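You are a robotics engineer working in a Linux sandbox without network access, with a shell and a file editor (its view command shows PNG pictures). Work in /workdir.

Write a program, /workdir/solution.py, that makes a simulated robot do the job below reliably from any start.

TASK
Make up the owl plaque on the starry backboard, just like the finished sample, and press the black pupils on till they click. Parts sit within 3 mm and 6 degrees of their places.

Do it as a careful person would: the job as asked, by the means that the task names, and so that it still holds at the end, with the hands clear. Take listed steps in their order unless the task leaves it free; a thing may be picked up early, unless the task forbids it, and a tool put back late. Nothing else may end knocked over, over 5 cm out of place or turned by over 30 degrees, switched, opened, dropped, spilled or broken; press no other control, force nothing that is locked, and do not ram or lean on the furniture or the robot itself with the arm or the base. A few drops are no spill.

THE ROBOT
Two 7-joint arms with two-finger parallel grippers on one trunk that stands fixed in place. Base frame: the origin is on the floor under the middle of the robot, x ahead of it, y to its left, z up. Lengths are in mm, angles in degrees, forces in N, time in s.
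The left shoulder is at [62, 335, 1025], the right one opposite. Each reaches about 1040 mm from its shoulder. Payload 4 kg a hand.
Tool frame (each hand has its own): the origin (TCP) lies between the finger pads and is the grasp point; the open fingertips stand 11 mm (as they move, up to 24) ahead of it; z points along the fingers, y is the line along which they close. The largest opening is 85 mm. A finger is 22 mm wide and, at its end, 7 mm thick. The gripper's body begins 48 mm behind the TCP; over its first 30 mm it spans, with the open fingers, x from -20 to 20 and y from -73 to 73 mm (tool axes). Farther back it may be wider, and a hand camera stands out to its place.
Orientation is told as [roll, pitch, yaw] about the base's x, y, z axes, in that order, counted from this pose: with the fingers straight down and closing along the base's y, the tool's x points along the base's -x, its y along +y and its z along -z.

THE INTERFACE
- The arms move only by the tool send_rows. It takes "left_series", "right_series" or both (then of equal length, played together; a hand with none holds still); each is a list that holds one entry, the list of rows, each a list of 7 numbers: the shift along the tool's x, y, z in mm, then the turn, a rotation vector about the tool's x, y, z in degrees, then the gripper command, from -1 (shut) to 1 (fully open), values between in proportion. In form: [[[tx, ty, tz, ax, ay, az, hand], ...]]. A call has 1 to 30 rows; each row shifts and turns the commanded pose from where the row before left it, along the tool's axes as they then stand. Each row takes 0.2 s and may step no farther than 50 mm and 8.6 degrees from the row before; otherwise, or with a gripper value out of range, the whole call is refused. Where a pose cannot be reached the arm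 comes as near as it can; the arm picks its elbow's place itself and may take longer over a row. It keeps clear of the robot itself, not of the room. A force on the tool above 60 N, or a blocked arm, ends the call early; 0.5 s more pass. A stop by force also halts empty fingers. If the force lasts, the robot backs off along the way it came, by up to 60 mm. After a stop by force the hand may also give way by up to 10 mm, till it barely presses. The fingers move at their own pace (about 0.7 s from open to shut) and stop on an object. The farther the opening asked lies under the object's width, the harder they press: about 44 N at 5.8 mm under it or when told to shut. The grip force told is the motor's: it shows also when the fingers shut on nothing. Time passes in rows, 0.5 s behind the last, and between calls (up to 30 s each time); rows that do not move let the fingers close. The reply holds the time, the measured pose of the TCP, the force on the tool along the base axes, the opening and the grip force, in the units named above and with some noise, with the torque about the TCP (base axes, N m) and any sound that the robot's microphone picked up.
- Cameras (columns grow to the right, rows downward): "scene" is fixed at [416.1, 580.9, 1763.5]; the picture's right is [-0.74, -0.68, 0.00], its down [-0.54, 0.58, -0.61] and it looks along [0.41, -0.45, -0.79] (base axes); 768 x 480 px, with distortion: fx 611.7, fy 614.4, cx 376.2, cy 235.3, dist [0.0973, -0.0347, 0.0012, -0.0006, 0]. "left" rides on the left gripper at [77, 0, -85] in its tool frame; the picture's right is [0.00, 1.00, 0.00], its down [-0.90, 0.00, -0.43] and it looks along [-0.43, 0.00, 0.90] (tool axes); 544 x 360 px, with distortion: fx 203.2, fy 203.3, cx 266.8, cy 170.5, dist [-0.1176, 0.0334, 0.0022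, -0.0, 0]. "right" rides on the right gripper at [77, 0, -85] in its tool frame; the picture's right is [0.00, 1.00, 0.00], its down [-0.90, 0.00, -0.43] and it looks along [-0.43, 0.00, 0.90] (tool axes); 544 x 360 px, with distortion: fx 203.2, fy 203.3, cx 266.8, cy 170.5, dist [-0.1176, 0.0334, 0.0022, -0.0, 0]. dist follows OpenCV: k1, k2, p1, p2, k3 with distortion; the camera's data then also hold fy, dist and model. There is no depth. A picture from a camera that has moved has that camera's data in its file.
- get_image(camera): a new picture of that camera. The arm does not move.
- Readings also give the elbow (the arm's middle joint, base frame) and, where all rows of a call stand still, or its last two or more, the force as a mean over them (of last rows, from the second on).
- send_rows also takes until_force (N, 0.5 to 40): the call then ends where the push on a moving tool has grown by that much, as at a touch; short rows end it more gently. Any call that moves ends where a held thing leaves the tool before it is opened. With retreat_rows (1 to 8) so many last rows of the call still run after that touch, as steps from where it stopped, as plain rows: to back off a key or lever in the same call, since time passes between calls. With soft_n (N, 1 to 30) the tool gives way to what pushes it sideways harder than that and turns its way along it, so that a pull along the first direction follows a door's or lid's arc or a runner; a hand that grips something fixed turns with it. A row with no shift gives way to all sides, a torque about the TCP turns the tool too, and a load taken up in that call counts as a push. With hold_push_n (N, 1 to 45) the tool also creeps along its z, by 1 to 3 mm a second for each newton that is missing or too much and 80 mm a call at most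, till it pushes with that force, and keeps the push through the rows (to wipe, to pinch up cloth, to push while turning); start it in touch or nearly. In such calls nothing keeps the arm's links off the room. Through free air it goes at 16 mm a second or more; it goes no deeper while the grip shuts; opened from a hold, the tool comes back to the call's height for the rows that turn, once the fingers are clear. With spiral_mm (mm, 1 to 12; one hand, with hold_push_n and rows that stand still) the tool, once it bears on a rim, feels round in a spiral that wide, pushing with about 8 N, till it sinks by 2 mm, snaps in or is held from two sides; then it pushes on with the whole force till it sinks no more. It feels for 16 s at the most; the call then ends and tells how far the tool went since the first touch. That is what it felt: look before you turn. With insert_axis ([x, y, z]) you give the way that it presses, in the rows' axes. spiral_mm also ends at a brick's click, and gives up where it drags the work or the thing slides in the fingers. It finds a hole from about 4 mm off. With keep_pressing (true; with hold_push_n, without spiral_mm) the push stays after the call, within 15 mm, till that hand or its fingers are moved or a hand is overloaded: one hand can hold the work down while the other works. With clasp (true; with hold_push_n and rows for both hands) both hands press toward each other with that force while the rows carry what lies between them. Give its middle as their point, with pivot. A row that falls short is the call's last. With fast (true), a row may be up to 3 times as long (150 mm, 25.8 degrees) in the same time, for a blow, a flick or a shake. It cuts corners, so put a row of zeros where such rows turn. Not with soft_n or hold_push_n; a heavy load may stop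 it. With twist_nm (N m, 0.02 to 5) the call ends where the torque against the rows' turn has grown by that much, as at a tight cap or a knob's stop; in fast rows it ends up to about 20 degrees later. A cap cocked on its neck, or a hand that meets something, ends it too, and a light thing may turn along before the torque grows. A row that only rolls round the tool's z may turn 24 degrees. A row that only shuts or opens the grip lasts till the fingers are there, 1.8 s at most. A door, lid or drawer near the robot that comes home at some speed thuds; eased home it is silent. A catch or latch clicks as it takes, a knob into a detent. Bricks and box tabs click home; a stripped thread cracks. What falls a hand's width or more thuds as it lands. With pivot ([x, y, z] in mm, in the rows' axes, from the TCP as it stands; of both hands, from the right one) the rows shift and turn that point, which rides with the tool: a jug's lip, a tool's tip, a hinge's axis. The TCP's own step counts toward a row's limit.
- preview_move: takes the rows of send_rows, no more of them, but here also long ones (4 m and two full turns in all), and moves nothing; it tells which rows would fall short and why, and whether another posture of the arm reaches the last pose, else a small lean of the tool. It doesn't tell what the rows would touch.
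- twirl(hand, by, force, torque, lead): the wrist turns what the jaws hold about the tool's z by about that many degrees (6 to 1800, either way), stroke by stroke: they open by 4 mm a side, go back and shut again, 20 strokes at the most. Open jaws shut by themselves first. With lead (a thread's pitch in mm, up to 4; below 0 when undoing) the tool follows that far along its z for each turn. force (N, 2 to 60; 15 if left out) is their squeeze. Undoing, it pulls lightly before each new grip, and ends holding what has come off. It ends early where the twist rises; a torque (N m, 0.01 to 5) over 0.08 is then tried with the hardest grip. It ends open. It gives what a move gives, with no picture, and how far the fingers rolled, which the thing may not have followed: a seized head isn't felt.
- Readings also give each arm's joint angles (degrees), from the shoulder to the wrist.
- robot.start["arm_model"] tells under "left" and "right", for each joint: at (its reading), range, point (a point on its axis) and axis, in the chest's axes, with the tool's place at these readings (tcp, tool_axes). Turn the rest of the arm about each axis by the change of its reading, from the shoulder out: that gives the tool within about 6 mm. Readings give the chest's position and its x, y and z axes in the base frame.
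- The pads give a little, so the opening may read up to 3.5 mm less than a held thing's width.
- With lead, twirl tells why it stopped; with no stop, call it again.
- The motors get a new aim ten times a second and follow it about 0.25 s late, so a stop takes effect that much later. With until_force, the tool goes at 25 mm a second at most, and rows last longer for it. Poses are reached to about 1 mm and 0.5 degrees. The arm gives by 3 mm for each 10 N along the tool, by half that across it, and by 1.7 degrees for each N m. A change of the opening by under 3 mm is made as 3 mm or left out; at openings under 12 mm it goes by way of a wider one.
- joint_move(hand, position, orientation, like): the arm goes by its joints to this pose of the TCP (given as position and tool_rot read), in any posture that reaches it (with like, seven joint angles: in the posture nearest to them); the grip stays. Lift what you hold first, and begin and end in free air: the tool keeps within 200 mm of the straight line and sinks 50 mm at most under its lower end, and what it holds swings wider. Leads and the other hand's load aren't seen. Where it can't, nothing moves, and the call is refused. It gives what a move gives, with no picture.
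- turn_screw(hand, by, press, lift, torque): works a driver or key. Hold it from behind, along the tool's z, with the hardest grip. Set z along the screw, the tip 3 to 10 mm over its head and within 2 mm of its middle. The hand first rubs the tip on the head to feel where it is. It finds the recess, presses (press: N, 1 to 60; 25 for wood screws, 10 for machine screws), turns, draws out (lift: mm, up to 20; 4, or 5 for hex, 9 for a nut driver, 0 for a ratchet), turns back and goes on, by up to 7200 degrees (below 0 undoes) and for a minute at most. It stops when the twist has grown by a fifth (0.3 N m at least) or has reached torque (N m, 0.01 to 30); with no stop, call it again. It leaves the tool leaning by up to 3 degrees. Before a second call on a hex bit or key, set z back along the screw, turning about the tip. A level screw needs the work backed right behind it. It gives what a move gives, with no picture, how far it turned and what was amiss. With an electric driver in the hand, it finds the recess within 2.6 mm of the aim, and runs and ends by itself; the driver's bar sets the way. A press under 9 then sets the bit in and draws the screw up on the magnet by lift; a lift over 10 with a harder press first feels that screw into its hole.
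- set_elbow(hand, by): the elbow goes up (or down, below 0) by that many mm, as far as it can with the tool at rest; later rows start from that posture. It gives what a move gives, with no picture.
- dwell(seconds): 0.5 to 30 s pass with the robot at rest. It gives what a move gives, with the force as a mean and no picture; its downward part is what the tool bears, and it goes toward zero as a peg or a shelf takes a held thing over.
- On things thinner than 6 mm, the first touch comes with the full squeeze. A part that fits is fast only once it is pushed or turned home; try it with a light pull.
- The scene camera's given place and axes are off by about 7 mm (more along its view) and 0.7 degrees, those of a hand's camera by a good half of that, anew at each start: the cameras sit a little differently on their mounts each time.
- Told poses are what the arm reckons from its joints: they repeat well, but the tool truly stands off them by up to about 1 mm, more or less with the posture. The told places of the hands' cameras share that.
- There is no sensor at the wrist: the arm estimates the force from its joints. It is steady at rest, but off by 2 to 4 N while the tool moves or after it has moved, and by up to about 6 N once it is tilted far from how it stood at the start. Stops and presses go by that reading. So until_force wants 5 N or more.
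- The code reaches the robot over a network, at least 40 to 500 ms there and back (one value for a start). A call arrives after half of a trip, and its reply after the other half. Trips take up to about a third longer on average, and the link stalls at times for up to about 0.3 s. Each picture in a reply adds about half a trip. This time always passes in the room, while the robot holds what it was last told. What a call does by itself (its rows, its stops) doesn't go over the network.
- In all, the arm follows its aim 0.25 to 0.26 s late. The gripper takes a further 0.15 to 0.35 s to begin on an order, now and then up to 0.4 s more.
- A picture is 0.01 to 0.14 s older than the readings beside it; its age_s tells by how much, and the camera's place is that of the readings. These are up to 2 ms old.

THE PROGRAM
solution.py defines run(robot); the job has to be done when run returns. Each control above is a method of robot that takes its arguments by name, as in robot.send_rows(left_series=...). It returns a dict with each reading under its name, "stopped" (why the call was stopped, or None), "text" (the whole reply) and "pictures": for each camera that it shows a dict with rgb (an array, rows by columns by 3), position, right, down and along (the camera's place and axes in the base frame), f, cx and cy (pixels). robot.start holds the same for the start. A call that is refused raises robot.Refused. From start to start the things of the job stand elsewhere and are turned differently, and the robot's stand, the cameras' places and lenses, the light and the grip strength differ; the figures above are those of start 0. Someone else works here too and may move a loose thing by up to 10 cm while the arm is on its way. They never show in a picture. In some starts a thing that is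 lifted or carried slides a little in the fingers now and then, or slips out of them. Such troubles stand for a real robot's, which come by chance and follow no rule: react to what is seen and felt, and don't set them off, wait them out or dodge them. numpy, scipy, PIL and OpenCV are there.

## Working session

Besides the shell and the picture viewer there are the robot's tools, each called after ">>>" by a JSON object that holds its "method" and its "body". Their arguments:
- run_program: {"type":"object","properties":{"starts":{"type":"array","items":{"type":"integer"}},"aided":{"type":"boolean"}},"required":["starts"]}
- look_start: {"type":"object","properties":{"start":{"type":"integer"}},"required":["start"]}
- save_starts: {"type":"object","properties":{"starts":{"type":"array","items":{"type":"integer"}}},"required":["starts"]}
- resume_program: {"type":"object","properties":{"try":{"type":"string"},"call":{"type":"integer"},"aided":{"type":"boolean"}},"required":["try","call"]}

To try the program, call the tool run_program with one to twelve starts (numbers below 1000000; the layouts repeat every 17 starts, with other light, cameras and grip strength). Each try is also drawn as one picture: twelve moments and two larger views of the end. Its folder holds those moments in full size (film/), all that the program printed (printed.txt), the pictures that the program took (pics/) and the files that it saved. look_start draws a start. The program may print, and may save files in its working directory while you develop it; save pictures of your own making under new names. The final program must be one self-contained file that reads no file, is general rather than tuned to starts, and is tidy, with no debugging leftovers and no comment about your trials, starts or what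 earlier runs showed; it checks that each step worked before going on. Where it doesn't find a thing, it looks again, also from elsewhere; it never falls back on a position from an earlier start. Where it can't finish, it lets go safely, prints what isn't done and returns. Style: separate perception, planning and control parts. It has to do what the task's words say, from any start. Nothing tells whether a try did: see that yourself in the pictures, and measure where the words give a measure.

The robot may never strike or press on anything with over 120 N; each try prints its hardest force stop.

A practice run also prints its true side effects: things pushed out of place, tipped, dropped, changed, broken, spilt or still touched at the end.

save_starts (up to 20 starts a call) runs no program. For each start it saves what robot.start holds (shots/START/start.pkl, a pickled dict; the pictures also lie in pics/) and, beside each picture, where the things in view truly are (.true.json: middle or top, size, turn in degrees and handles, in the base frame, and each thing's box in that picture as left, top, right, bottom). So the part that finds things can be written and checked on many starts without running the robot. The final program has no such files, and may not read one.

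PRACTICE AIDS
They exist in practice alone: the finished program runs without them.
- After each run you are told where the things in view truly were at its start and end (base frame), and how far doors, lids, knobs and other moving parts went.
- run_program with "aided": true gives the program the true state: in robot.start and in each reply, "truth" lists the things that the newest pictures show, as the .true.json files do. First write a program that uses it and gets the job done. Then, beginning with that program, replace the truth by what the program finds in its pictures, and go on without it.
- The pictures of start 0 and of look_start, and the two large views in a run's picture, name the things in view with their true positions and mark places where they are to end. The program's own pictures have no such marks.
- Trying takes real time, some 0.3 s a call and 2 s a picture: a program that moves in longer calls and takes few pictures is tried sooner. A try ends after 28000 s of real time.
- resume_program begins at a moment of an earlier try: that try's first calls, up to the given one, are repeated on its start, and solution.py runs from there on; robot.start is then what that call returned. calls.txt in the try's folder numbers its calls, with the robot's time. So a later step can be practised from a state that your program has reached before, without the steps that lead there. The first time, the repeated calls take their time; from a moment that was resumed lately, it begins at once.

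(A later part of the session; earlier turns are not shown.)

View /workdir/v/a.png

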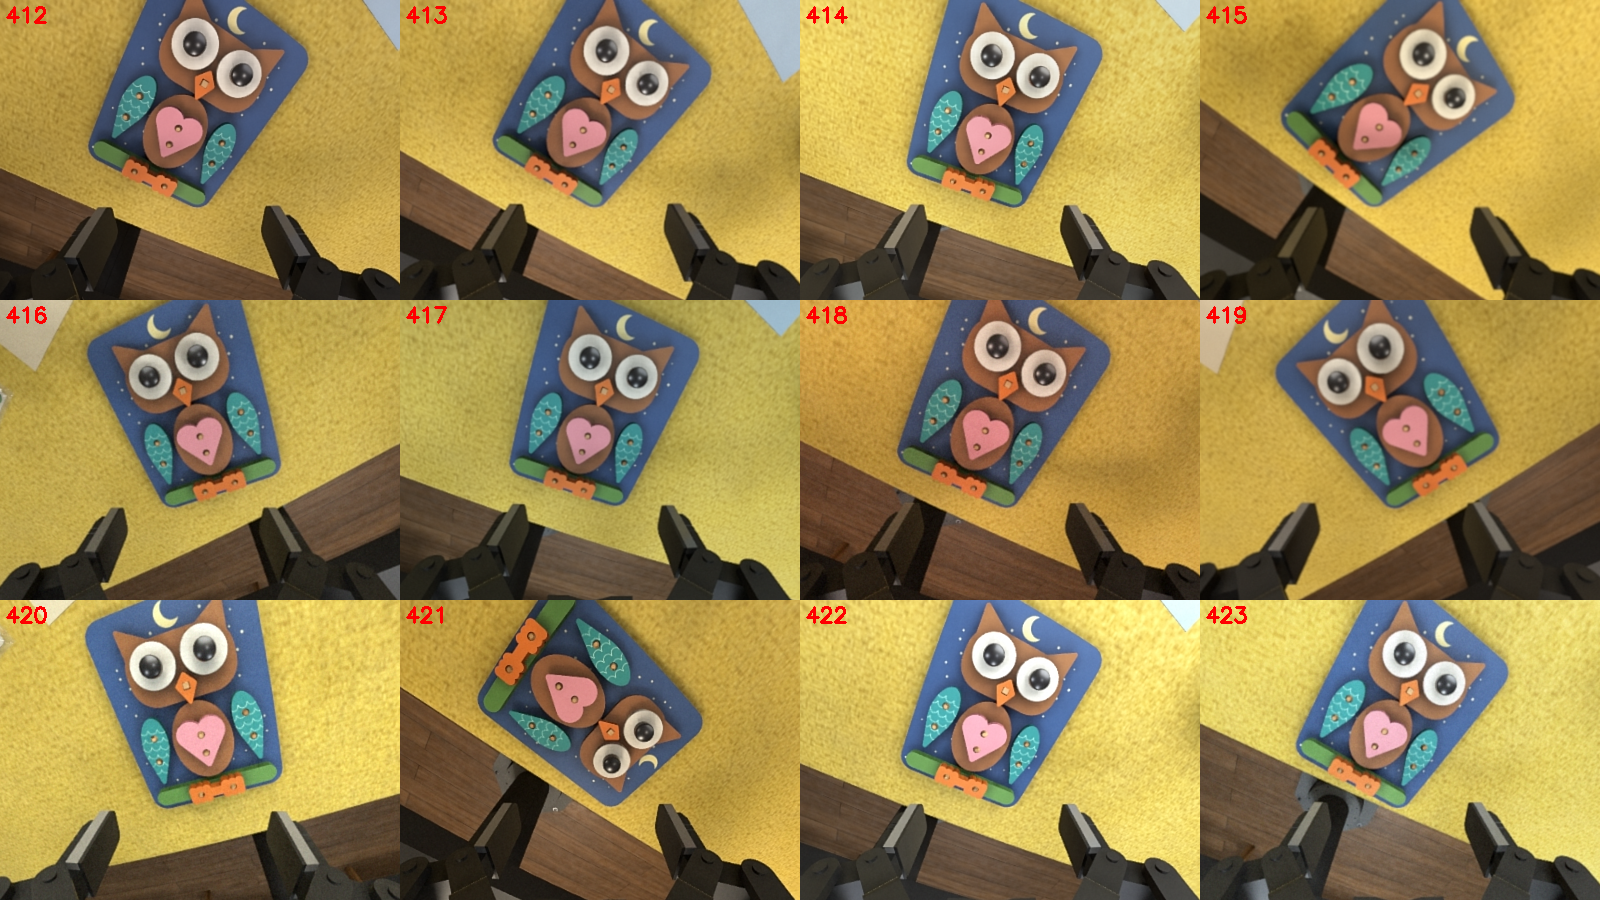

